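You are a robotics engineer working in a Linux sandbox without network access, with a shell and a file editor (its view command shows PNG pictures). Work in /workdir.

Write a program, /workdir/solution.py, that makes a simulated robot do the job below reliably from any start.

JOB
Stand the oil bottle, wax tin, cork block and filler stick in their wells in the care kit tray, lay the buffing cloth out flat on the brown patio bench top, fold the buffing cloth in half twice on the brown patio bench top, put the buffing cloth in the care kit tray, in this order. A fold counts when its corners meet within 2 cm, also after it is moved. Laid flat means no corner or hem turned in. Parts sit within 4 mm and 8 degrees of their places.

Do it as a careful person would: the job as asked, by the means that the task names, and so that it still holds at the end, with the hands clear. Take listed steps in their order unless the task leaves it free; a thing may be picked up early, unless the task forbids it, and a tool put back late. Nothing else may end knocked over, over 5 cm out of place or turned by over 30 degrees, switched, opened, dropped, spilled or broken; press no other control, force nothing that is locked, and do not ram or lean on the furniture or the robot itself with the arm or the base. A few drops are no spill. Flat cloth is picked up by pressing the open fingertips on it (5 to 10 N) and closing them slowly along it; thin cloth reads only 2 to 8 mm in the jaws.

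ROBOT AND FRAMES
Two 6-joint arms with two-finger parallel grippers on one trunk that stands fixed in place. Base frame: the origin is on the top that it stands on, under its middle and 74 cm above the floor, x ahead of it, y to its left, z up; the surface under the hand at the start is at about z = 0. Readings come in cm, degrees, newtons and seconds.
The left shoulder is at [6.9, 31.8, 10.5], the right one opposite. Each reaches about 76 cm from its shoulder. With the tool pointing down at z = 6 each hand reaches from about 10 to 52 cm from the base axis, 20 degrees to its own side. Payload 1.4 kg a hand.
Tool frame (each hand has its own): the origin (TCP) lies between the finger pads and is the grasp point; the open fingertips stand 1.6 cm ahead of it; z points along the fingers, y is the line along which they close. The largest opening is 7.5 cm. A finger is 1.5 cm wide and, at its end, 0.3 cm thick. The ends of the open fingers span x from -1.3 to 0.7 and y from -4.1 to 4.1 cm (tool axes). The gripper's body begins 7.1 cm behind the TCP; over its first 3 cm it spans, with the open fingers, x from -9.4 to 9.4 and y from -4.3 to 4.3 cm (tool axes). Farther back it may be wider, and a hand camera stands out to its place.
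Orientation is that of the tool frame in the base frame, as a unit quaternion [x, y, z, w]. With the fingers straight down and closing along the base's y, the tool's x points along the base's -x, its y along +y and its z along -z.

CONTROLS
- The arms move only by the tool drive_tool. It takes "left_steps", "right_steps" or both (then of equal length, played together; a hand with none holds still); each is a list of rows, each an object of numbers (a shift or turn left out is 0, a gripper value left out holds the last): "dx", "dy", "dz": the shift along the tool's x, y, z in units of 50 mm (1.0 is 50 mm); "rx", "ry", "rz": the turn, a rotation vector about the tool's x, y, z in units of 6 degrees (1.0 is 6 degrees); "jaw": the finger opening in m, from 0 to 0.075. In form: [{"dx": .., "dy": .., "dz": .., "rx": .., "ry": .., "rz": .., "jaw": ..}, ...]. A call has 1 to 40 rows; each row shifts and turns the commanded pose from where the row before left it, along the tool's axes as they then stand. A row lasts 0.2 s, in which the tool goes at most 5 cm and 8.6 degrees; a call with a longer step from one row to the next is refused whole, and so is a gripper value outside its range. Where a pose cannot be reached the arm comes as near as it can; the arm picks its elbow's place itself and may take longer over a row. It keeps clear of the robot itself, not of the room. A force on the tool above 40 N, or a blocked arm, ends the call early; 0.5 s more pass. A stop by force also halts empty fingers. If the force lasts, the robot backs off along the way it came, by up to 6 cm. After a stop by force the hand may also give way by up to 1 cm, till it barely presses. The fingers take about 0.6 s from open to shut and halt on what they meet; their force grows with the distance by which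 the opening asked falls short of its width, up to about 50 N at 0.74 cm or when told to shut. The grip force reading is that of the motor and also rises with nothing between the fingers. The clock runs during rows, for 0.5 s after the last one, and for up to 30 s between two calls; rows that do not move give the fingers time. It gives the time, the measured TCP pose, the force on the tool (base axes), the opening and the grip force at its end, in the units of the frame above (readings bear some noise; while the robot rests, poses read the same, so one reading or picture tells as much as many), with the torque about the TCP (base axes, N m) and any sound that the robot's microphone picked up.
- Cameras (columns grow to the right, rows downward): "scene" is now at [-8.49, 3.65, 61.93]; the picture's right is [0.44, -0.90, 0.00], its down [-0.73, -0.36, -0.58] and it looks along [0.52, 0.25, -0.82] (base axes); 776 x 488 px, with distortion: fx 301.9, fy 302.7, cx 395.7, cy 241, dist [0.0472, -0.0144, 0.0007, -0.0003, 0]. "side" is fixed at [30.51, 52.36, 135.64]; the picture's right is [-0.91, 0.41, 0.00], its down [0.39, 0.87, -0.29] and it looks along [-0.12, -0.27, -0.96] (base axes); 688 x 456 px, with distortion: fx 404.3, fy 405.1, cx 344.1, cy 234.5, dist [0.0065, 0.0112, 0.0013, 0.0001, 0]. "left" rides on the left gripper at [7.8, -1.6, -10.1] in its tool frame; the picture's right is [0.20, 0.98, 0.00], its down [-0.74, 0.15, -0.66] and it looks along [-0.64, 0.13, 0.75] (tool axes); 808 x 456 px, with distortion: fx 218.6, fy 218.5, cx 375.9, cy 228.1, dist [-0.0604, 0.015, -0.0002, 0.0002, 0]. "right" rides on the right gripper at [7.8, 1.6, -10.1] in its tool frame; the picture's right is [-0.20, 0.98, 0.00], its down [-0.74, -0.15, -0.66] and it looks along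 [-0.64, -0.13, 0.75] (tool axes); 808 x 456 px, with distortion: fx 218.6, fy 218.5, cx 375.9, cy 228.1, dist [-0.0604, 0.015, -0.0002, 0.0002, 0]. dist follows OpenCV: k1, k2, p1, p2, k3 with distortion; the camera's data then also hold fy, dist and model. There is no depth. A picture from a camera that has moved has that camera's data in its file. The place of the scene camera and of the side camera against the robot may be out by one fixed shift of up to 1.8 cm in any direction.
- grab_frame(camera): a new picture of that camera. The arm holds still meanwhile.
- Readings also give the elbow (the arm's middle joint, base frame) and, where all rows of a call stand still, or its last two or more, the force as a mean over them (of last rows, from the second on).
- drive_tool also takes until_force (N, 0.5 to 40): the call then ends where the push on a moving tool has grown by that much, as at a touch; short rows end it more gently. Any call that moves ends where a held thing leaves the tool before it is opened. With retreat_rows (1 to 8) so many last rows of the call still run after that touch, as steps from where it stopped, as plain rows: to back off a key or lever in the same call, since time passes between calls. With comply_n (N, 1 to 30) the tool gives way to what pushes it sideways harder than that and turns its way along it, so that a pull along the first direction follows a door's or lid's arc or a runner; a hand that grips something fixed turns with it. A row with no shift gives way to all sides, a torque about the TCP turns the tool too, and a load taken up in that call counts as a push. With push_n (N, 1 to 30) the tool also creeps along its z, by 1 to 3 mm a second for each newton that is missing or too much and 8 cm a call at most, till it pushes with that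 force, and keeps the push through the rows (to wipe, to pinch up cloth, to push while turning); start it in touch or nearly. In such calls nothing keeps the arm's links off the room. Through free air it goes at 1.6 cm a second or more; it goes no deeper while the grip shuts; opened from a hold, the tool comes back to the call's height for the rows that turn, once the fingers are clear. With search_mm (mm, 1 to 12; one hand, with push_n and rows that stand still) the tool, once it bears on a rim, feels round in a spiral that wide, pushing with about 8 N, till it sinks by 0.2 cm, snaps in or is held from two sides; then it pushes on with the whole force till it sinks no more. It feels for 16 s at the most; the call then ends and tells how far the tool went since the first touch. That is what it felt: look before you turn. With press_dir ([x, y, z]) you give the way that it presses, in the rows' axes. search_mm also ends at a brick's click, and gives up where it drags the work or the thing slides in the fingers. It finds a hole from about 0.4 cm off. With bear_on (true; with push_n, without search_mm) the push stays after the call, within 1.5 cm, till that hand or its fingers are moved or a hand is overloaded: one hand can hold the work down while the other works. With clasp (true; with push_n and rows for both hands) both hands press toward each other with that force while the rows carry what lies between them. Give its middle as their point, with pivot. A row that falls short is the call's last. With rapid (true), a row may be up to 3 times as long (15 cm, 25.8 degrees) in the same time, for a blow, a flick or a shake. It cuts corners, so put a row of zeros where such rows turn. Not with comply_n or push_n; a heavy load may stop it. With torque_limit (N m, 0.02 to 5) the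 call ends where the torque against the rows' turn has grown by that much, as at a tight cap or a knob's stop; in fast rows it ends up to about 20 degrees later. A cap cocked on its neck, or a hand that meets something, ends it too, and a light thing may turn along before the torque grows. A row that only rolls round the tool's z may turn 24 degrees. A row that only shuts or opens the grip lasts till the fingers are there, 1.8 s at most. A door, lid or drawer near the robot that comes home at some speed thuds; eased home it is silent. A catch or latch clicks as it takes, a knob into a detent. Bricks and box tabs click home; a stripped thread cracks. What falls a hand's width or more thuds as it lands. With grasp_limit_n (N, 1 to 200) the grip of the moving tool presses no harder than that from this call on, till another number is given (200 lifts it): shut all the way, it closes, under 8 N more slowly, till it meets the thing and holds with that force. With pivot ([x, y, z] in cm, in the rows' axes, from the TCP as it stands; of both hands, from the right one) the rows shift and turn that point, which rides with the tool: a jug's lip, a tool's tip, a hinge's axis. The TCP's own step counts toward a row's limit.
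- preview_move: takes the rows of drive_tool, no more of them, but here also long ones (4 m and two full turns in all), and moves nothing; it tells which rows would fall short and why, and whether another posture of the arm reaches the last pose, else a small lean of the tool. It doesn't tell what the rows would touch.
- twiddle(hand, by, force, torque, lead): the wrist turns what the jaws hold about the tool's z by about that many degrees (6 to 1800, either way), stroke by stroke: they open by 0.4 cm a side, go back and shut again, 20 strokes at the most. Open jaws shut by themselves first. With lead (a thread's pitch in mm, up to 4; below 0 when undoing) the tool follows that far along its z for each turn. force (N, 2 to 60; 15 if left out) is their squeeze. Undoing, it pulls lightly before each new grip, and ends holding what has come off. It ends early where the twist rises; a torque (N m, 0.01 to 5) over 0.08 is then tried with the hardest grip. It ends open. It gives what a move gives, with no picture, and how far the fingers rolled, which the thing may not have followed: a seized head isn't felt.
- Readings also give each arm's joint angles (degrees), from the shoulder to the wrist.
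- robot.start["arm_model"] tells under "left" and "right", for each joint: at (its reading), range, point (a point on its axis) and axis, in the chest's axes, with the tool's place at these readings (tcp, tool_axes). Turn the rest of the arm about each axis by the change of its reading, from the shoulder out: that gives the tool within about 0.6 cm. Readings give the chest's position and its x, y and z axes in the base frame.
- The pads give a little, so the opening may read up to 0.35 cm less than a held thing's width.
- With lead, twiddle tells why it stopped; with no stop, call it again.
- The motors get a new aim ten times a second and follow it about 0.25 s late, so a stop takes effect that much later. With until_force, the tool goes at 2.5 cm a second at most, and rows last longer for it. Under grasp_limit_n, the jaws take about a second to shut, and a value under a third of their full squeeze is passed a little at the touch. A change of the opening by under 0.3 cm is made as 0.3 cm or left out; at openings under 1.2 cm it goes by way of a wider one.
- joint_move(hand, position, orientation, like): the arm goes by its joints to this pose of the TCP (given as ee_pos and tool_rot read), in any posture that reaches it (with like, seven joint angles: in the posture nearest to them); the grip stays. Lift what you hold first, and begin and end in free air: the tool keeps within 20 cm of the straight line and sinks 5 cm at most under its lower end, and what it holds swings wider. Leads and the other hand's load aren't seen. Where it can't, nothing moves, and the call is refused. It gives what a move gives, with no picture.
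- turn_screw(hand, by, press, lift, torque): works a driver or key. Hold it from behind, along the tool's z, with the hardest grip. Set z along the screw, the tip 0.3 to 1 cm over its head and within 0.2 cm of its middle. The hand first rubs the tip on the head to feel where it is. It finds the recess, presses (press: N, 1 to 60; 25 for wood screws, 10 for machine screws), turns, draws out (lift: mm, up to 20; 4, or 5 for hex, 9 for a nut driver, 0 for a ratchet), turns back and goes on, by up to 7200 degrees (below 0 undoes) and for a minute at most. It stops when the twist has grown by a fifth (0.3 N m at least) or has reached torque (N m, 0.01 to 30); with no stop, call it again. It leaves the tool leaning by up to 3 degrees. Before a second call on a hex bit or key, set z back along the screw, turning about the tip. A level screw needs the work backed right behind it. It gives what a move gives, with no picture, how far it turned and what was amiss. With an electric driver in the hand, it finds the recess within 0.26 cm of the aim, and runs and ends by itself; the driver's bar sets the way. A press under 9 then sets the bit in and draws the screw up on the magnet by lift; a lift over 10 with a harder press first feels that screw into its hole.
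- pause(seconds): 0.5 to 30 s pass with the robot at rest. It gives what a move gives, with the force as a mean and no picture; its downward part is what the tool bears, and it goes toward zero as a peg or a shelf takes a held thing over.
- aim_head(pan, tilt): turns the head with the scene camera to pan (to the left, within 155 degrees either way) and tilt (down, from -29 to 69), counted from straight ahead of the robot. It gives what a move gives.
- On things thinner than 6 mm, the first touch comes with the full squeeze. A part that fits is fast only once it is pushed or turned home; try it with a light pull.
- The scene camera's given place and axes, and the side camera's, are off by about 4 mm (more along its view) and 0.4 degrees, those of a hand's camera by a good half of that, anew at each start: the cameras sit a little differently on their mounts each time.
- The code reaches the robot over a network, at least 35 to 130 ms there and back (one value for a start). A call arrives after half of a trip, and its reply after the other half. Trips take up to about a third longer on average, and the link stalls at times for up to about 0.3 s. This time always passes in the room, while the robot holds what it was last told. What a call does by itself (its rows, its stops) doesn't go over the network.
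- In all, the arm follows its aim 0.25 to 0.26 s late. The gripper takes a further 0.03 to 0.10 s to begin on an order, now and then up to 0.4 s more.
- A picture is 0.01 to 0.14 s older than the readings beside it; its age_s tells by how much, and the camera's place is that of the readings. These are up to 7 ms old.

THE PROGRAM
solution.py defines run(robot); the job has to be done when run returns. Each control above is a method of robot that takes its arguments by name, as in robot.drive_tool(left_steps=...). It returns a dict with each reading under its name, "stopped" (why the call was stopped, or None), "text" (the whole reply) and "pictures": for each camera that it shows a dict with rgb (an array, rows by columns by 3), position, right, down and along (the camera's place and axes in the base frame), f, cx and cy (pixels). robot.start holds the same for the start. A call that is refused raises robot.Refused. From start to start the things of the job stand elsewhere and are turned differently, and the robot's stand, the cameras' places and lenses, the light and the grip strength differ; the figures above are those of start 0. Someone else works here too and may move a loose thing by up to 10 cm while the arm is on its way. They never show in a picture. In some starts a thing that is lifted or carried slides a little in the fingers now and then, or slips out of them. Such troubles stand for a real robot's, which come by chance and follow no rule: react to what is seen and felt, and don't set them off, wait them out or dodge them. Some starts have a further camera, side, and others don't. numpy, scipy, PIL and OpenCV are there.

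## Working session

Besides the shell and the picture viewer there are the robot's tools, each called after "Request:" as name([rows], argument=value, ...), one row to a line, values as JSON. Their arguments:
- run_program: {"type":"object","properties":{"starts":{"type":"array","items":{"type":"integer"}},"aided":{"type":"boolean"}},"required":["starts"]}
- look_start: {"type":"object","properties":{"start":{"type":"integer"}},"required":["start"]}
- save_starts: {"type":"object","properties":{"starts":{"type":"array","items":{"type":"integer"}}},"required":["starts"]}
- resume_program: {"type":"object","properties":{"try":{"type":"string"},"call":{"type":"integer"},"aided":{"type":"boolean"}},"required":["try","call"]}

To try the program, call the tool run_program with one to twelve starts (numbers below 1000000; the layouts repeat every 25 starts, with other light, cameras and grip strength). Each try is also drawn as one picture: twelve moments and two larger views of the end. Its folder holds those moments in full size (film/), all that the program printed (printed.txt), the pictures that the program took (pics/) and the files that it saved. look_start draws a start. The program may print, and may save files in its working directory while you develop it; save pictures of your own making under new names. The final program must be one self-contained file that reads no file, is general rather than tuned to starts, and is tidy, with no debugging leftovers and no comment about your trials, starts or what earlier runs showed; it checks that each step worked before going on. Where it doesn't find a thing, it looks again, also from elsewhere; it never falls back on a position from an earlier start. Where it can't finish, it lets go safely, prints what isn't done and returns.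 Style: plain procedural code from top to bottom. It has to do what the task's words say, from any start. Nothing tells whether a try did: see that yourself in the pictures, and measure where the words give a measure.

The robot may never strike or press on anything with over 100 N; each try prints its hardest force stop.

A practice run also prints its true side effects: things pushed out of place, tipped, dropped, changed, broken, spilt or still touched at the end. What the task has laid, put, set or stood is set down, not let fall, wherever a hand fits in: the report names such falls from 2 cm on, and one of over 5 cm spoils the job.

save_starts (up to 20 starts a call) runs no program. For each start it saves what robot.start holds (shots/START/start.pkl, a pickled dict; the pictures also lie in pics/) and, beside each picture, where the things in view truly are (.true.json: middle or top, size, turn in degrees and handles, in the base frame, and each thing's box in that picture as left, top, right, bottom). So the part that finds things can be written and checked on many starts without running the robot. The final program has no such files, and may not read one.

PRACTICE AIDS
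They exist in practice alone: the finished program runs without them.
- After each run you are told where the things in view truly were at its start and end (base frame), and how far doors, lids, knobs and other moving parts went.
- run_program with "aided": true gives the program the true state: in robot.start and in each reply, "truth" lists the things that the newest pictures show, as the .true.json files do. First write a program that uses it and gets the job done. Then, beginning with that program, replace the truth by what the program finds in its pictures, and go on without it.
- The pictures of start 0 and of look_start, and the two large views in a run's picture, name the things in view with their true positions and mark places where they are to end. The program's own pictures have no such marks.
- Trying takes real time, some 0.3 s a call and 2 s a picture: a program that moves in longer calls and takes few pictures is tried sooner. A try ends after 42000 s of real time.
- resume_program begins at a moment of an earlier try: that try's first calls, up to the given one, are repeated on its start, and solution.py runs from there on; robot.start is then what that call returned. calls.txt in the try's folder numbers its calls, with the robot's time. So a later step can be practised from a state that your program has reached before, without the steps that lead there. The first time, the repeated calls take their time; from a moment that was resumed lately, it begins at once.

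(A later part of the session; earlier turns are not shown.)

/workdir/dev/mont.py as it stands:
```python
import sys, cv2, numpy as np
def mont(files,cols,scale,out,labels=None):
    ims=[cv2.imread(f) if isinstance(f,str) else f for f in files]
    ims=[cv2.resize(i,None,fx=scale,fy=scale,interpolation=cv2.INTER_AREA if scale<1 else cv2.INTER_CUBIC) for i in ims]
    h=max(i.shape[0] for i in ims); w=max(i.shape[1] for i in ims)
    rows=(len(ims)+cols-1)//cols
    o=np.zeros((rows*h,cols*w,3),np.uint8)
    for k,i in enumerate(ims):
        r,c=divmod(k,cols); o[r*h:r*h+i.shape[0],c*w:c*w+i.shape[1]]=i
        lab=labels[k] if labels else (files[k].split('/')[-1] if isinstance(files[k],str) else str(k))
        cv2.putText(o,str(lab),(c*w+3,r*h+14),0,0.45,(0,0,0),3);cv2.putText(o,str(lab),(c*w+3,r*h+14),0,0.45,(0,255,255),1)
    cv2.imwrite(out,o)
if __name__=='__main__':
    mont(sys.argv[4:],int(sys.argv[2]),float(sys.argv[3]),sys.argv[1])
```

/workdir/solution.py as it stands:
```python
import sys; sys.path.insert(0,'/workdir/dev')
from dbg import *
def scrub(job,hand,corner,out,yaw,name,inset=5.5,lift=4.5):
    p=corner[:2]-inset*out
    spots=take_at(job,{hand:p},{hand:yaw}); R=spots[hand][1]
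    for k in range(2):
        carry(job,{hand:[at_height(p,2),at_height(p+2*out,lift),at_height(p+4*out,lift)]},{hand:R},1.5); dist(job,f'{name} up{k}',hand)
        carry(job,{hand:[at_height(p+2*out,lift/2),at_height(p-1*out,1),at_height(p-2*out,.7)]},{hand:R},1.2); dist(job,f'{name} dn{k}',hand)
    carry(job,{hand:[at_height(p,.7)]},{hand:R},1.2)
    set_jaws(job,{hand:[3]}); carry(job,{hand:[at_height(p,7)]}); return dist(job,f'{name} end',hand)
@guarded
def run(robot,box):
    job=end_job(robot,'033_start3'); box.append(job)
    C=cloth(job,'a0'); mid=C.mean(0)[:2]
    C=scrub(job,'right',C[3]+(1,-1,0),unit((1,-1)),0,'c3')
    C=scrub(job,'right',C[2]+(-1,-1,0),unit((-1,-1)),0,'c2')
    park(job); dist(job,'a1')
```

```bash
cd /workdir && cat dev/src/62_parts.py dev/src/64_stand.py
```

```text
# --------------------------------------------------------------------------- planning how to move a part


def seat_pose(job, part):
    return compose(job.tray, (at_height(part.seat, TRAY_FLOOR), np.eye(3)))


def is_seated(job, part):
    place = job.places[part.name]
    return norm(place[0] - seat_pose(job, part)[0]) < 0.6 and place[1][2, 2] > math.cos(math.radians(7))


def above(pose, height):
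    return pose[0] + height * UP, pose[1]


def backed_off(pose, distance):
    return pose[0] - distance * pose[1][:, 2], pose[1]


def grip_pose(part, place, spin, pitch):
    """The tool's pose with the middle of the pads on a part's axis; spin and pitch are in the part's own frame."""
    axes = attitude(spin, pitch)
    pad, lowest = axes @ (-0.3, 0, max(0.7, 2.05 - part.size[-1])), (finger_corners(1, 0) @ axes.T)[:, 2].min()
    return compose(place, (np.array([-pad[0], -pad[1], part.grip - lowest]), axes))


def way_out(part, pitch):
    """How far the open hand has to back off from a grip to be clear of the part."""
    cosine, sine = np.abs(direction(pitch))
    return (part.height - part.grip) * cosine + part.size[0] * sine + 2.0


def best_grip(job, hand, part, place, side, pitch, slack):
    """The cost and spin of the roomiest grip on a part at a place, of those that the arm can take and lift.

    side tells across which of a block's sides the jaws close, slack how much wider than the part they open.
    """
    askew = (0, 12, -12) if slack > RELEASE_SLACK else (0,)
    spins = [(spin, 0) for spin in range(0, 360, 12)] if len(part.size) == 1 else [
        (90 * side + turn + off, abs(off) / 2) for turn in (0, 180) for off in askew]
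    opening, options = min(7.5, 2 * part.size[-1 - side] + slack), []
    for spin, cost in spins:
        pose = grip_pose(part, place, spin, pitch)
        poses = [pose, (pose[0] + at_height(direction(bearing(hand, pose[0])), 5), pose[1]),
                 *(backed_off(pose, share * way_out(part, pitch)) for share in (0.5, 1))]
        lowest = min(place_points(pose, finger_corners(way, opening))[:, 2].min() for way in (1, -1))
        if lowest > ground_level(job, pose[0]) % TRAY_HEIGHT - 0.25 and all(joints_for(job, hand, pose, 5) is not None for pose in poses):
            room = clearance(job, hand, poses, opening).min()
            if room > 0.05:
                tilt, roll = math.degrees(math.acos(min(1.0, -pose[1][2, 2]))), joints_for(job, hand, pose)[5]
                options.append((cost + 4 / min(room + 0.6, 3) + (roll / 70) ** 2 + (tilt / 23) ** 2, spin))
    return min(options, default=(math.inf, None))


def plan_move(job, part, place, goals):
    """The easiest way for one hand to take a part from its place to one of these poses, or None."""
    plans = []
    pitches = range(-20, 45, 4) if place[1][2, 2] > 0.7 else [way * pitch for way in (1, -1) for pitch in range(42, 133, 6)]
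    for hand, side, pitch in itertools.product(HANDS, range(len(part.size)), pitches):
        cost, spin = best_grip(job, hand, part, place, side, pitch, min(GRIP_SLACK, 2 * part.size[-1]))
        for goal in goals if spin is not None else ():
            goal_cost, goal_spin = best_grip(job, hand, part, goal, side, pitch, RELEASE_SLACK)
            if goal_spin is not None:
                tried = sum(old.hand == hand and abs(old.pitch - pitch) < 5 for old in job.failed_plans)
                plans.append(SimpleNamespace(
                    cost=cost + goal_cost + side + 1.5 * tried, hand=hand, span=2 * part.size[-1 - side], place=place, spin=spin, pitch=pitch,
                    goal=goal, goal_axes=grip_pose(part, goal, goal_spin, pitch)[1], way_out=way_out(part, pitch)))
    return min(plans, key=lambda plan: plan.cost, default=None)


def free_spots(job):
    """Points of the bench with much room round them, near enough for both arms."""
    spots = grid_points((24, 38), (-21, 0), 3).reshape(-1, 3)
    room = np.min([distance_to(thing, spots) for thing in obstacles(job)], axis=0)
    return spots[np.argsort(np.linalg.norm(spots - ARM_BASE["left"], axis=1) - 4 * np.minimum(room, 9))[:2]]


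def plan_part(job, part):
    """The next move for a part: into its well if that is easy, else to a handier place on the bench."""
    place = job.places.pop(part.name)
    plan = plan_move(job, part, place, [seat_pose(job, part)]) if place[1][2, 2] > 0.7 else None
    if not plan or plan.cost > 11.5:
        spots = free_spots(job)
        plan = (plan_move(job, part, place, [(spot, rot_z(bearing("left", spot))) for spot in spots]) or plan
                or plan_move(job, part, place, [lying_pose(part, spots[0], yaw) for yaw in (30, 210)]))
    job.places[part.name] = place
    if not plan:
        raise Trouble("it is out of reach")
    return plan
# --------------------------------------------------------------------------- standing the parts in their wells


def come_to(job, hand, pose, step=1.5):
    """Go straight to a pose nearby, let the arm settle and learn how far it falls short."""
    glide(job, {hand: [pose]}, step)
    note(job, job.robot.pause(seconds=0.5))
    learn_drift(job, hand, must_reach(job, hand, pose), 0.5)


def lift(job, hand, height):
    carry(job, {hand: [tip_of(tool(job, hand)) + height * UP]}, step=1.5)


def refit(job, view, part, place, shift, tilt, turn):
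    """A part's pose and its agreement with a picture, searched about a place on the ground."""
    middle = place_points(place, UP * part.height / 2)
    return fit_part(job, view, part, place, (middle, np.eye(3)), (shift, shift, min(shift, 0.4), tilt, tilt, turn))


def pick(job, part, plan):
    """Look at the part from just above it, grip it and lift it; gives its pose in the tool's frame."""
    hand, opening = plan.hand, min(7.5, plan.span + min(GRIP_SLACK, 2 * part.size[-1]))
    hover = backed_off(grip_pose(part, plan.place, plan.spin, plan.pitch), plan.way_out)
    travel(job, {hand: backed_off(hover, 1)}, {hand: opening})
    come_to(job, hand, hover)
    view = look(job, hand)
    place, agreement = max((refit(job, view, part, plan.place, shift, 0.5, 3) for shift in (0.4, 0.8)), key=lambda fit: fit[1])
    job.trace("hover", round(agreement, 2), place[0] - plan.place[0])
    if agreement < 0.45:
        raise Trouble(f"the {part.name} isn't where it was")
    pose = grip_pose(part, place, plan.spin, plan.pitch)
    come_to(job, hand, backed_off(pose, 2.0))
    come_to(job, hand, pose)
    set_jaws(job, {hand: [plan.span + 0.6, plan.span + 0.6, 0]}, grasp_limit_n=GRIP_FORCE)
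    if abs(width(job, hand) - plan.span) > 0.7:
        raise Trouble(f"the fingers missed the {part.name}")
    grip = compose(invert(tool(job, hand)), (place[0], place[1] @ rot_z(wrap(plan.spin, 90) * (len(part.size) == 2))))
    grip[0][1] = 0
    del job.places[part.name]
    job.load[hand] = place_points(grip, part_hull(part))
    lift(job, hand, 4.5)
    return see_held(job, hand, part, grip)


def see_held(job, hand, part, grip):
    """The pose of a held part in the tool's frame: near to what it was, unless it has clearly slid or swung."""
    view, frame = look(job, hand), tool(job, hand)
    pads = backed_off(frame, -0.5)[0], rot_z(heading(frame[1][:, 1]) - 90)
    fits = [(*fit_part(job, view, part, compose(frame, grip), pads, spread), doubt) for spread, doubt in (
        ((0.15, 0.1, 0.12, 0.6, 0.8, 1), 0), ((0.15, 0.1, 0.9, 0.6, 1.5, 1), 0.06), ((0.2, 0.1, 0.2, 0.6, 12, 1), 0.15))]
    pose, agreement, _ = max(fits, key=lambda fit: fit[1] - fit[2])
    job.trace("held", np.array([fit[1] for fit in fits]), place_points(invert(frame), pose[0]) - grip[0], rotvec(frame[1].T @ pose[1] @ grip[1].T))
    if agreement < 0.3 or width(job, hand) < part.size[-1]:
        raise Trouble(f"the {part.name} doesn't show between the fingers")
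    grip = compose(invert(frame), pose)
    job.load[hand] = place_points(grip, part_hull(part))
    return grip


def see_seat(job, hand, part, grip):
    """Where a held part's seat is by the hand's camera, in that arm's own reckoning."""
    view = look(job, hand)
    hide_part(view, part, compose(tool(job, hand), grip))
    for other in PARTS:
        if other.name in job.places:
            hide_part(view, other, job.places[other.name])
    believed = view.pose
    if not fit_to_tray(view, job.tray, (0.5, 0.7)):
        raise Trouble("the tray isn't where it was")
    return compose(believed, compose(invert(view.pose), seat_pose(job, part)))


def release(job, plan):
    """Open the fingers a little and back off from the part that they held."""
    hand, pose = plan.hand, tool(job, plan.hand)
    set_jaws(job, {hand: [plan.span + RELEASE_SLACK] * 3})
    job.load[hand] = np.zeros((0, 3))
    glide(job, {hand: [backed_off(pose, plan.way_out)]}, 1.0)


def tool_over(part, goal, grip, axes):
    """The tool's pose that puts a part, held with this grip, at a goal, with the tool as near to these axes as can be."""
    turn = heading(goal[1].T @ axes[:, 1]) - heading(grip[1][1])
    turn = turn if len(part.size) == 1 else 180 * round(turn / 180)
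    return compose((goal[0], goal[1] @ rot_z(turn)), invert(grip))


def set_down(job, part, plan, grip):
    """Put a held part down on the bench."""
    hand = plan.hand
    travel(job, {hand: above(tool_over(part, plan.goal, grip, plan.goal_axes), 5)})
    pose = tool_over(part, plan.goal, see_held(job, hand, part, grip), plan.goal_axes)
    come_to(job, hand, above(pose, 1.5))
    glide(job, {hand: [above(pose, -0.6)]}, 0.8)
    release(job, plan)
    job.places[part.name] = plan.goal


def lower(job, hand, pose):
    """Take a part down to its seat, circling a little if it bears on the rim; tells whether it got there."""
    def height():
        job.trace("down", tool(job, hand)[0] - pose[0])
        return (tool(job, hand)[0] - pose[0])[2]

    glide(job, {hand: [above(pose, 0.4)]}, 0.6)
    for radius in (0.2, 0.4):
        if height() > 1.1:
            ring = [at_height(radius * direction(angle), 0.3) for angle in range(0, 360, 45)] + [0.3 * UP]
            follow(job, {hand: [must_reach(job, hand, (pose[0] + offset, pose[1])) for offset in ring]})
    if height() < 1.35:
        glide(job, {hand: [above(pose, -0.4)]}, 0.6)
    return height() < 0.9


def insert(job, part, plan, grip):
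    """Bring a held part over its well, line the two up by the hand's camera and lower it in."""
    hand, lip = plan.hand, RACK_TOP - TRAY_FLOOR
    for short, high in ((12, 6), (16, 8), (8, 8), (14, 8)):
        # The grip is checked short of the well, whose rim could be taken for the part's foot.
        position, axes = above(tool_over(part, plan.goal, grip, plan.goal_axes), high)
        travel(job, {hand: within_reach(job, hand, (position - at_height(short * direction(bearing(hand, position)), 0), axes))})
        grip = see_held(job, hand, part, grip)
        travel(job, {hand: above(tool_over(part, plan.goal, grip, plan.goal_axes), 5)})
        for height in (lip + 1.6, lip + 0.7, lip + 0.5, None):
            seat = see_seat(job, hand, part, grip)
            pose = tool_over(part, seat, grip, plan.goal_axes)
            off = place_points(invert(seat), compose(tool(job, hand), grip)[0])
            job.trace("off", off, rotvec(seat[1].T @ tool(job, hand)[1] @ grip[1]))
            if height is None or (norm(off[:2]) < 0.16 and off[2] < lip + 1.0):
                break
            come_to(job, hand, above(pose, height))
        if lower(job, hand, pose):
            release(job, plan)
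            job.places[part.name] = seat_pose(job, part)
            return
        lift(job, hand, 6)
    raise Trouble(f"the {part.name} doesn't go into its well")


def follow_tray(job, view):
    """Keep track of the tray, should it have been moved."""
    for part in PARTS:
        if part.name in job.places:
            hide_part(view, part, job.places[part.name])
    seen_from = view.pose
    match = fit_to_tray(view, job.tray, (0.5, 0.5), (6, 4, 3, 2))
    view.pose = seen_from
    tray = tray_in_view(match, job.tray) if match else spot_tray(view)
    view.hidden[:] = False
    if not tray:
        raise Trouble("the tray isn't in sight")
    job.trace("tray", tray[0] - job.tray[0])
    for part in PARTS:
        if part.name in job.places and is_seated(job, part):
            job.places[part.name] = compose(tray, compose(invert(job.tray), job.places[part.name]))
    job.tray = tray


def find_part(job, view, part):
    """A part's pose in a picture: where it was last known, else in its well, else anywhere; or None."""
    for guess in filter(None, (job.places.get(part.name), seat_pose(job, part))):
        place, agreement = refit(job, view, part, guess, 0.15, 0.5, 2)
        score = likeness(job, view, bench_colours(job, view), part, place[0][None], place[1], 1)[0]
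        job.trace("known", part.name, round(agreement, 2), round(score, 2))
        if agreement > 0.5 and score > 0.25:
            return place
    return spot_part(job, view, part) or (spot_part(job, view, part, lying=True) if len(part.size) == 1 else None)


def survey(job, needed):
    """Look where the tray and the parts are now; if the needed one doesn't show, look from elsewhere."""
    park(job)
    view = look_towards(job, (42, 10))
    follow_tray(job, view)
    places = {part.name: find_part(job, view, part) for part in PARTS}
    for target in ((35, -25), (35, 35)):
        places[needed.name] = places[needed.name] or find_part(job, look_towards(job, target), needed)
    job.places = {name: place for name, place in places.items() if place}
    if needed.name not in job.places:
        raise Trouble(f"the {needed.name} isn't in sight")


def let_go_safely(job, plan):
    """After a mishap, put down what the hand still holds on a free spot, and get the hand clear."""
    hand = plan.hand
    if len(job.load[hand]) and width(job, hand) > 1:
        lift(job, hand, 7)
        spot = free_spots(job)[0]
        axes = rot_z(bearing(hand, spot) - bearing(hand, tool(job, hand)[0])) @ tool(job, hand)[1]
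        load = job.load[hand] @ axes.T
        pose = spot - at_height(load.mean(0), load[:, 2].min()), axes
        travel(job, {hand: within_reach(job, hand, above(pose, 5))})
        carry(job, {hand: [tip_of(above(pose, -0.6))]}, {hand: axes}, 0.8)
    job.load[hand] = np.zeros((0, 3))
    set_jaws(job, {hand: [max(width(job, hand), min(7.5, plan.span + RELEASE_SLACK))] * 3})
    carry(job, {hand: [tip_of(backed_off(tool(job, hand), plan.way_out))]}, step=1.5)


def stand_in_well(job, part):
    """Move a part till it is seen to stand in its well."""
    plan, problem, job.failed_plans = None, "it keeps coming out", []
    for _ in range(12):
        try:
            if plan:
                job.failed_plans.append(plan)
                let_go_safely(job, plan)
            plan = None
            survey(job, part)
            if is_seated(job, part):
                return
            plan = plan_part(job, part)
            direct = norm(plan.goal[0] - seat_pose(job, part)[0]) < 1
            job.trace("plan", part.name, direct, plan.hand, round(plan.cost, 1), plan.pitch, plan.spin, plan.span, plan.place[0], plan.place[1][:, 2])
            (insert if direct else set_down)(job, part, plan, pick(job, part, plan))
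            plan = None
        except Trouble as trouble:
            job.trace("TROUBLE", trouble)
            problem = trouble
    raise Trouble(f"the {part.name} isn't in its well: {problem}")
```

```bash
cd /workdir && python3 dev/show.py 033 s 9 0.65 && cat runs/033_start1/log.txt | tail -60
```

```text
down [ 0.05  0.01 -0.13]
tray [ 0. -0.  0.]
known oil bottle 0.84 0.38
known wax tin 0.77 0.55
known cork block 0.83 0.46
known filler stick 0.74 0.4
DONE filler stick 280.9 182
KEEP parts calls 182 t 280.9
CLOTH 0  [[18.7, 62.2, 0.4], [6.0, 64.0, 0.1], [-6.5, 63.4, 0.1], [1.7, 49.3, 0.1]] 0.21 t 288.3 calls 187
aim left [-1.81 -0.63  3.64] (20, np.float64(0.32))
  pinch left [14.8 66. ] yaw 20 tilt 0 off [-0.1  0.5  0.2] w 0.23
CLOTH 1  [[47.4, -8.1, 1.7], [33.0, -17.5, 0.7], [23.7, -25.2, 0.1], [30.4, -15.2, 0.2]] 0.37 t 333.2 calls 201
lay [[24.0, -25.0], [48.0, -1.0]] False -44 True
aim left [0.12 0.02 1.9 ] (53, np.float64(0.55))
aim right [ 0.98  0.27 -0.83] (52, np.float64(0.66))
  pinch left [43.  -2.4] yaw -44 tilt 16 off [0.5 0.4 0.1] w 0.64
  pinch right [ 25.8 -22.5] yaw -44 tilt 0 off [-0.4 -0.3 -0.4] w 0.2
apart 48.3
CLOTH 2  [[61.6, -4.3, 1.3], [36.2, -3.6, 1.1], [33.6, -6.8, 0.1], [35.7, -5.5, 1.2]] 0.23 t 389.1 calls 228
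lay [[58.0, -5.0], [30.0, 1.0]] False 76 True
aim left [ 0.06  0.11 -0.18] (34, np.float64(0.31))
aim right [-0.22  0.17 -1.55] (32, np.float64(0.29))
STOPPED drive_tool stopped in row 3 (right hand): the held thing left the tool; the commanded pose is now the measured one
STOPPED drive_tool stopped in row 2 (right hand): the held thing left the tool; the commanded pose is now the measured one
  pinch left [33.2 -0.4] yaw 56 tilt 20 off [-0.3  0.   0.1] w 0.12
  pinch right [52.6 -5. ] yaw -264 tilt 36 off [-0.5 -0.1  0.2] w 0.58
STOPPED drive_tool stopped in row 6 (left hand): the held thing left the tool; the commanded pose is now the measured one
TROUBLE stopped in row 6 (left hand): the held thing left the tool; the commanded pose is now the measured one
CLOTH 3  [[61.5, -7.1, 0.3], [37.0, -3.8, 1.1], [33.7, -7.3, 0.1], [36.6, -5.5, 1.4]] 0.24 t 426.4 calls 245
lay [[63.0, -5.0], [31.0, 2.0]] False 77 True
aim left [ 0.04  0.13 -1.05] (70, np.float64(0.57))
aim right [ 0.07 -0.18 -0.41] (32, np.float64(0.39))
  pinch left [34.  -0.4] yaw 57 tilt 20 off [-0.2  0.3  0.1] w 0.35
  pinch right [56.4 -3.8] yaw 77 tilt 36 off [-0.3 -0.3 -0.1] w 0.38
apart 27.0
CLOTH 4  [[50.0, -34.1, 1.2], [32.1, -26.0, 0.8], [46.3, 4.1, 0.1], [47.2, -10.0, 1.6]] 0.54 t 483.2 calls 262
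lay [[33.0, -26.0], [40.0, -4.0]] True -18 False
aim left [ 0.18 -0.36 -0.78] (65, np.float64(0.52))
aim right [ 1.21  0.31 -0.7 ] (58, np.float64(0.54))
  pinch left [42.  -4.8] yaw -18 tilt 16 off [-0.1 -1.2  0. ] w 0.2
  pinch right [ 35.4 -23.6] yaw -18 tilt 0 off [ 0.2  0.6 -0.4] w 0.23
apart 18.1
CLOTH 5  [[41.5, -27.0, 0.3], [18.9, -24.1, 1.4], [21.1, -4.7, 0.1], [51.0, 2.0, 0.1]] 0.74 t 525.0 calls 277
aim right [ 0.66  0.74 -0.53] (58, np.float64(0.68))
  pinch right [ 18.5 -21.1] yaw 40 tilt 0 off [-0.  -0.3 -0.3] w 0.2
CLOTH 6  [[30.9, -23.1, 0.2], [35.5, -5.7, 2.6], [35.6, -28.5, 0.6], [42.3, -38.8, 0.9]] 0.38 t 559.7 calls 290
lay [[47.0, -43.0], [37.0, -3.0]] False 14 True
aim left [ 0.35 -0.13 -1.74] (45, np.float64(0.68))
aim right [ 2.26 -0.39 -1.51] (40, np.float64(0.68))
  pinch left [38.4 -7. ] yaw 14 tilt 20 off [ 0.3 -0.7  0.2] w 0.38
  pinch right [ 46. -39.] yaw 14 tilt 0 off [-0.3  0.7 -0.4] w 0.32
apart 36.3
CLOTH 7  [[34.4, -20.7, 0.5], [52.1, -0.5, 0.5], [37.4, -17.4, 0.1], [55.6, -41.7, 1.3]] 0.45 t 606.1 calls 308
lay [[58.0, -43.0], [55.0, 0.0]] False 3 True
aim left [ 0.4  -0.63 -1.09] (67, np.float64(0.52))
aim right [ 0.73 -0.28 -1.52] (49, np.float64(0.68))
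  pinch left [55.2 -3. ] yaw -17 tilt 36 off [-0.1 -0.4  0.2] w 0.32
  pinch right [ 57.4 -38.6] yaw 3 tilt 16 off [-0.5 -0.1 -0.3] w 0.29
apart 40.2
CLOTH 8  [[32.1, -20.9, 0.5], [54.0, -3.0, 0.1], [39.3, -21.5, 0.3], [52.8, -45.3, 0.7]] 0.5 t 653.3 calls 326
```

View /workdir/dev/m1.png

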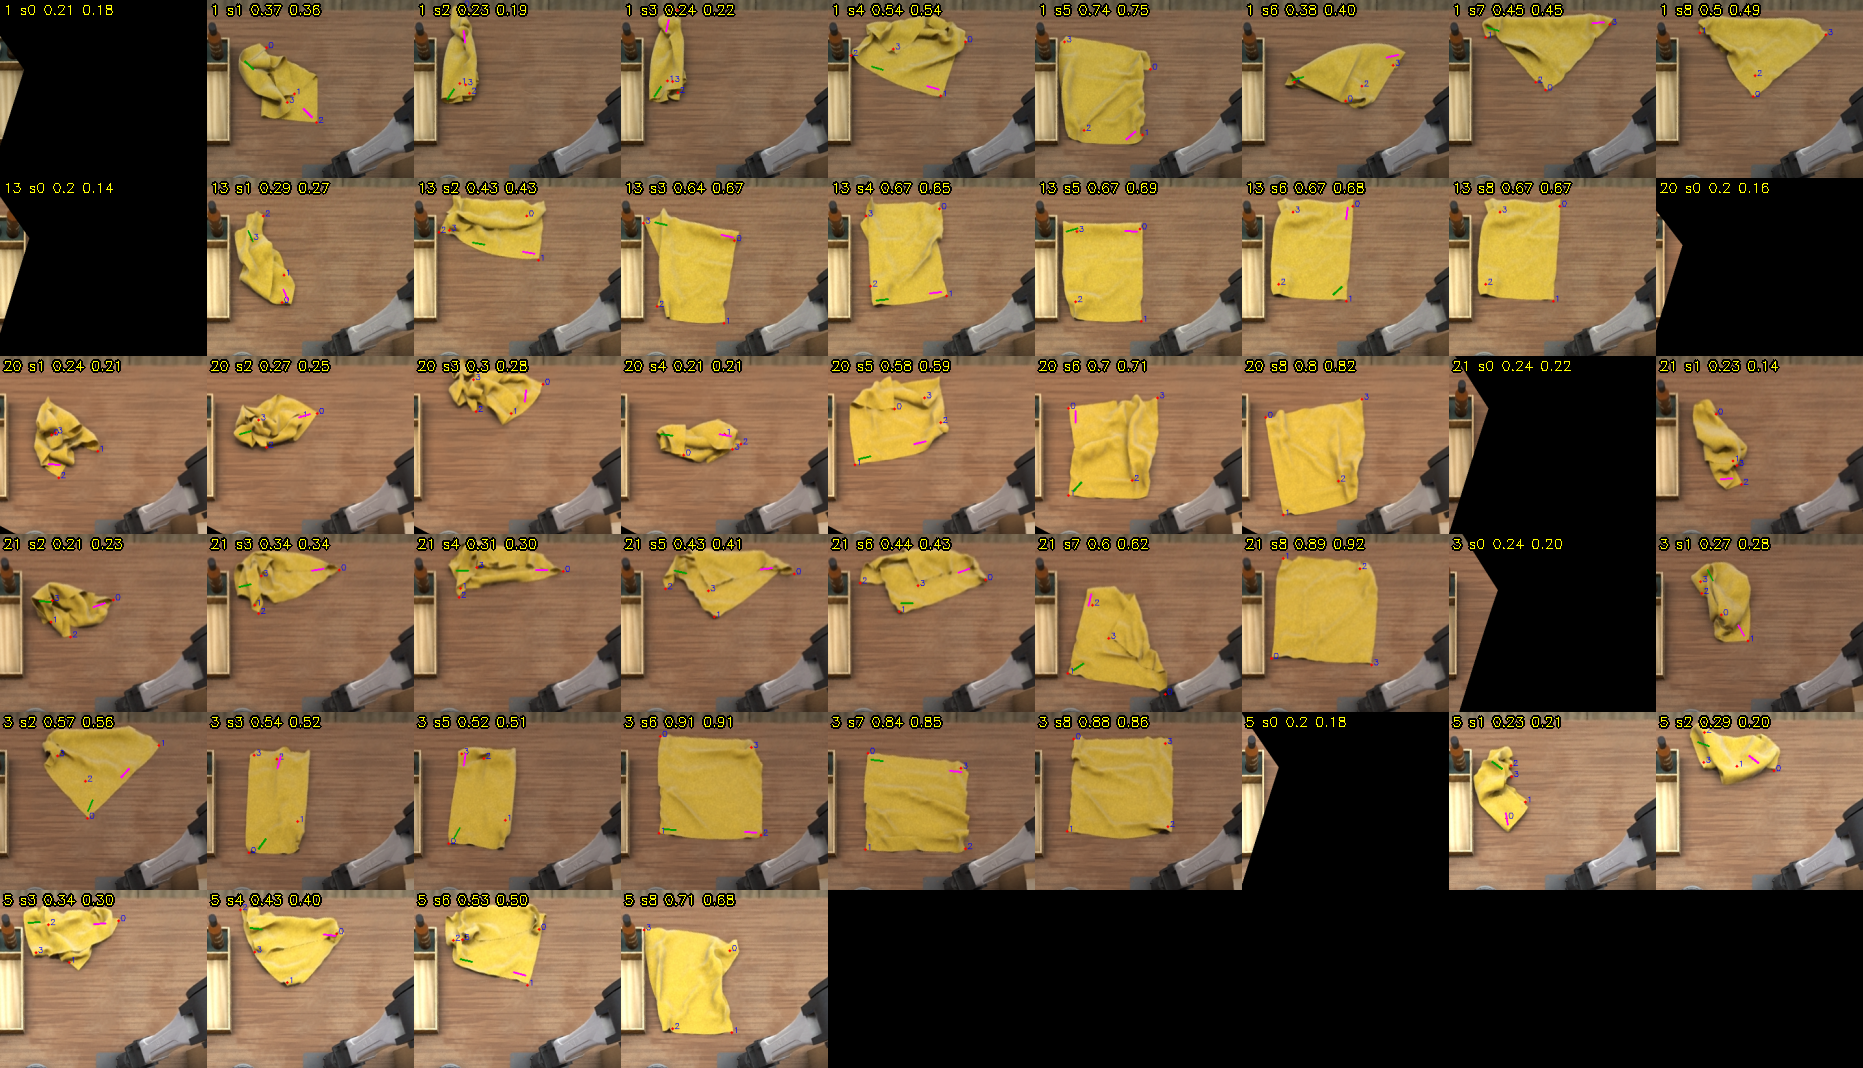

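```bash
cd /workdir && for r in 021 026; do cat runs/${r}_start46/solution.py; cat runs/${r}_start46/log.txt; done; python3 dev/show.py 021,024,025,026 "" 7 0.8
```

```text
import sys; sys.path.insert(0,'/workdir/dev')
from dbg import *
def run(robot):
    job=restore(Spy(robot),'020_start46','flat')
    try:
        C=cloth(job,'')[:,:2]
        S={'left':spot(job,'left',(42.6,-1.6),0),'right':tip_pose((41.8,-32.2,0),attitude(90,5))}
        grab(job,S,inward={'left':(0,-1),'right':(0,1)})
        Y={'left':-3,'right':-33.5}; D={'left':attitude(-90,5),'right':attitude(90,5)}
        tips(job,{h:[at_height(tip_of(tool(job,h)),6),(43,Y[h],14),(46,Y[h],21)] for h in HANDS},2,D); cloth(job,'up'); cloth(job,'up','scene'); keep(job,'up')
        for h in HANDS: look(job,h,'held')
        tips(job,{h:[(44,Y[h],17),(37,Y[h],13),(29,Y[h],7),(24,Y[h],2.5)] for h in HANDS},2,D); cloth(job,'laid')
        for h in HANDS: look(job,h,'held')
        release(job,HANDS)
        park(job); cloth(job,'flat'); cloth(job,'flat','scene'); keep(job,'half')
    except Trouble as e: log('TROUBLE',e)
    finally: dump(job)
CLOTH   [[59.8, -2.6, 0.1], [56.4, -32.3, 0.2], [24.3, -34.0, 0.1], [25.2, 0.9, 1.2]] 0.87 w 4.54 4.54 tips [36.4 29.8 24.7] [ 16.5 -58.8  22.4] t 211.9 calls 1
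  hover 0.45 0.32
pinch left [42.6 -1.6  0. ] off [-0.11 -0.07  0.42] w 0.27 [1.2, -2.9, 13.0]
pinch right [ 41.8 -32.2   0. ] off [-0.25  0.25 -0.23] w 0.23 [-0.3, 0.7, 9.6]
  miss [-0.3 -0.2 -0.6] [-0.2  0.2 -0.5]
CLOTH up  [[46.5, -1.2, 4.3], [46.0, -36.4, 5.8], [43.5, -36.4, 4.6], [40.8, -3.5, 5.1]] 0.14 w 0.26 0.21 tips [45.7 -3.2 20.4] [ 45.8 -33.3  20.5] t 233.1 calls 9
CLOTH up  [[46.6, -1.2, 4.3], [46.1, -36.4, 5.8], [43.5, -36.4, 4.7], [41.0, -3.7, 5.0]] 0.14 w 0.26 0.21 tips [45.7 -3.2 20.4] [ 45.8 -33.3  20.5] t 233.1 calls 10
KEEP up calls 10 t 233.1
  miss [ 0.   0.  -0.4] [0.2 0.3 0.1]
CLOTH laid  [[39.3, 0.0, 0.1], [39.4, -34.6, 1.0], [37.7, -34.4, 0.1], [36.6, -2.3, 0.1]] 0.46 w 0.26 0.21 tips [24.  -3.   2.1] [ 24.2 -33.2   2.6] t 237.6 calls 14
CLOTH flat  [[39.3, 0.0, 0.1], [39.4, -34.6, 0.9], [37.7, -34.4, 0.1], [36.6, -2.3, 0.1]] 0.48 w 4.51 4.49 tips [36.5 29.8 24.3] [ 16.5 -58.7  22.1] t 247.7 calls 20
CLOTH flat  [[39.3, 0.0, 0.1], [39.4, -34.6, 0.9], [37.7, -34.4, 0.1], [36.6, -2.3, 0.1]] 0.48 w 4.51 4.49 tips [36.5 29.8 24.3] [ 16.5 -58.7  22.1] t 247.7 calls 21
KEEP half calls 21 t 247.7
import sys; sys.path.insert(0,'/workdir/dev')
from dbg import *
def run(robot):
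    job=restore(Spy(robot),'021_start46','half')
    try:
        h='right'; D=attitude(0,5)
        grab(job,{h:tip_pose((24.0,-17.6,0),D)},6,8); cloth(job,'')
        tips(job,{h:[(24,-17.6,4)]},1.5,D); cloth(job,'up','scene'); look(job,h,'held')
        tips(job,{h:[(24,-17.6,1)]},1.5,D)
        release(job,[h],6,7); cloth(job,'ridge','scene'); look(job,h,'left')
        grab(job,{h:tip_pose((30.5,-17.6,0),D)},6,6); cloth(job,'')
        tips(job,{h:[(30.5,-17.6,6)]},2,D); look(job,h,'held'); cloth(job,'')
        tips(job,{h:[(32,-17.6,14),(34,-12,21)]},2,D); cloth(job,'up','scene'); keep(job,'up')
        look(job,h,'held')
        tips(job,{h:[(34,-13,17.5),(34,-26,13.5),(34,-36,7),(34,-42,2.5)]},2,D); cloth(job,'')
        look(job,h,'held')
        release(job,[h])
        park(job); cloth(job,'flat'); cloth(job,'flat','scene'); keep(job,'quarter')
    except Trouble as e: log('TROUBLE',e)
    finally: dump(job)
  hover 0.1
pinch right [ 24.  -17.6   0. ] off [ 0.01 -0.09 -0.22] w 0.34 [-0.3, -1.6, 12.0]
CLOTH   [[36.6, 0.0, 0.1], [37.5, -34.2, 1.1], [35.8, -33.9, 0.1], [35.4, -2.1, 0.1]] 0.43 w 4.51 0.34 tips [36.5 29.9 24.5] [ 24.  -17.7  -0.2] t 258.0 calls 6
  miss [ 0.1 -0.  -0.1]
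CLOTH up  [[36.1, -0.5, 0.1], [37.2, -33.6, 1.0], [35.3, -33.4, 0.1], [34.9, -2.4, 0.1]] 0.41 w 4.51 0.27 tips [36.5 29.9 24.5] [ 24.1 -17.6   3.9] t 260.0 calls 8
  miss [ 0.1  0.1 -0. ]
CLOTH ridge  [[36.1, -0.2, 0.1], [37.0, -33.6, 1.1], [35.3, -33.5, 0.1], [34.9, -2.3, 0.1]] 0.42 w 4.51 5.98 tips [36.5 29.9 24.5] [ 24.2 -17.6   7.9] t 265.1 calls 13
  hover 0.07
pinch right [ 30.5 -17.6   0. ] off [ 0.07 -0.15 -0.17] w 0.32 [0.9, 0.7, 8.7]
CLOTH   [[37.1, -3.9, 0.7], [36.5, -31.6, 1.0], [35.2, -31.4, 0.1], [35.1, -4.7, 0.1]] 0.35 w 4.51 0.32 tips [36.5 30.  24.6] [ 30.6 -17.7  -0.2] t 272.8 calls 20
  miss [0.1 0.1 0. ]
CLOTH   [[38.5, -5.8, 0.3], [37.0, -29.6, 1.2], [35.5, -29.6, 0.1], [36.4, -6.7, 0.1]] 0.3 w 4.51 0.32 tips [36.5 30.  24.7] [ 30.6 -17.5   6. ] t 274.9 calls 23
  miss [-0.3 -0.  -0.3]
CLOTH up  [[44.8, -10.3, 11.8], [40.0, -16.2, 7.9], [40.0, -15.0, 6.9], [42.2, -13.7, 11.3]] 0.1 w 4.51 0.32 tips [36.5 30.  24.7] [ 33.7 -12.   20.7] t 277.9 calls 25
KEEP up calls 25 t 277.9
  miss [ 0.2  0.1 -0. ]
CLOTH   [[43.2, -29.7, 0.8], [40.8, -30.5, 0.1], [41.5, -28.1, 0.1], [42.1, -30.0, 0.1]] 0.22 w 4.51 0.32 tips [36.5 30.  24.8] [ 34.2 -41.9   2.5] t 283.0 calls 28
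CLOTH flat  [[43.3, -29.4, 0.8], [40.8, -30.5, 0.1], [41.5, -28.0, 0.1], [42.1, -30.0, 0.1]] 0.26 w 4.51 4.46 tips [36.8 29.9 24.3] [ 16.3 -58.8  22.3] t 289.3 calls 33
CLOTH flat  [[43.3, -29.4, 0.8], [40.8, -30.5, 0.1], [41.5, -28.0, 0.1], [42.1, -30.0, 0.1]] 0.26 w 4.51 4.46 tips [36.8 29.9 24.3] [ 16.3 -58.8  22.3] t 289.3 calls 34
KEEP quarter calls 34 t 289.3
```

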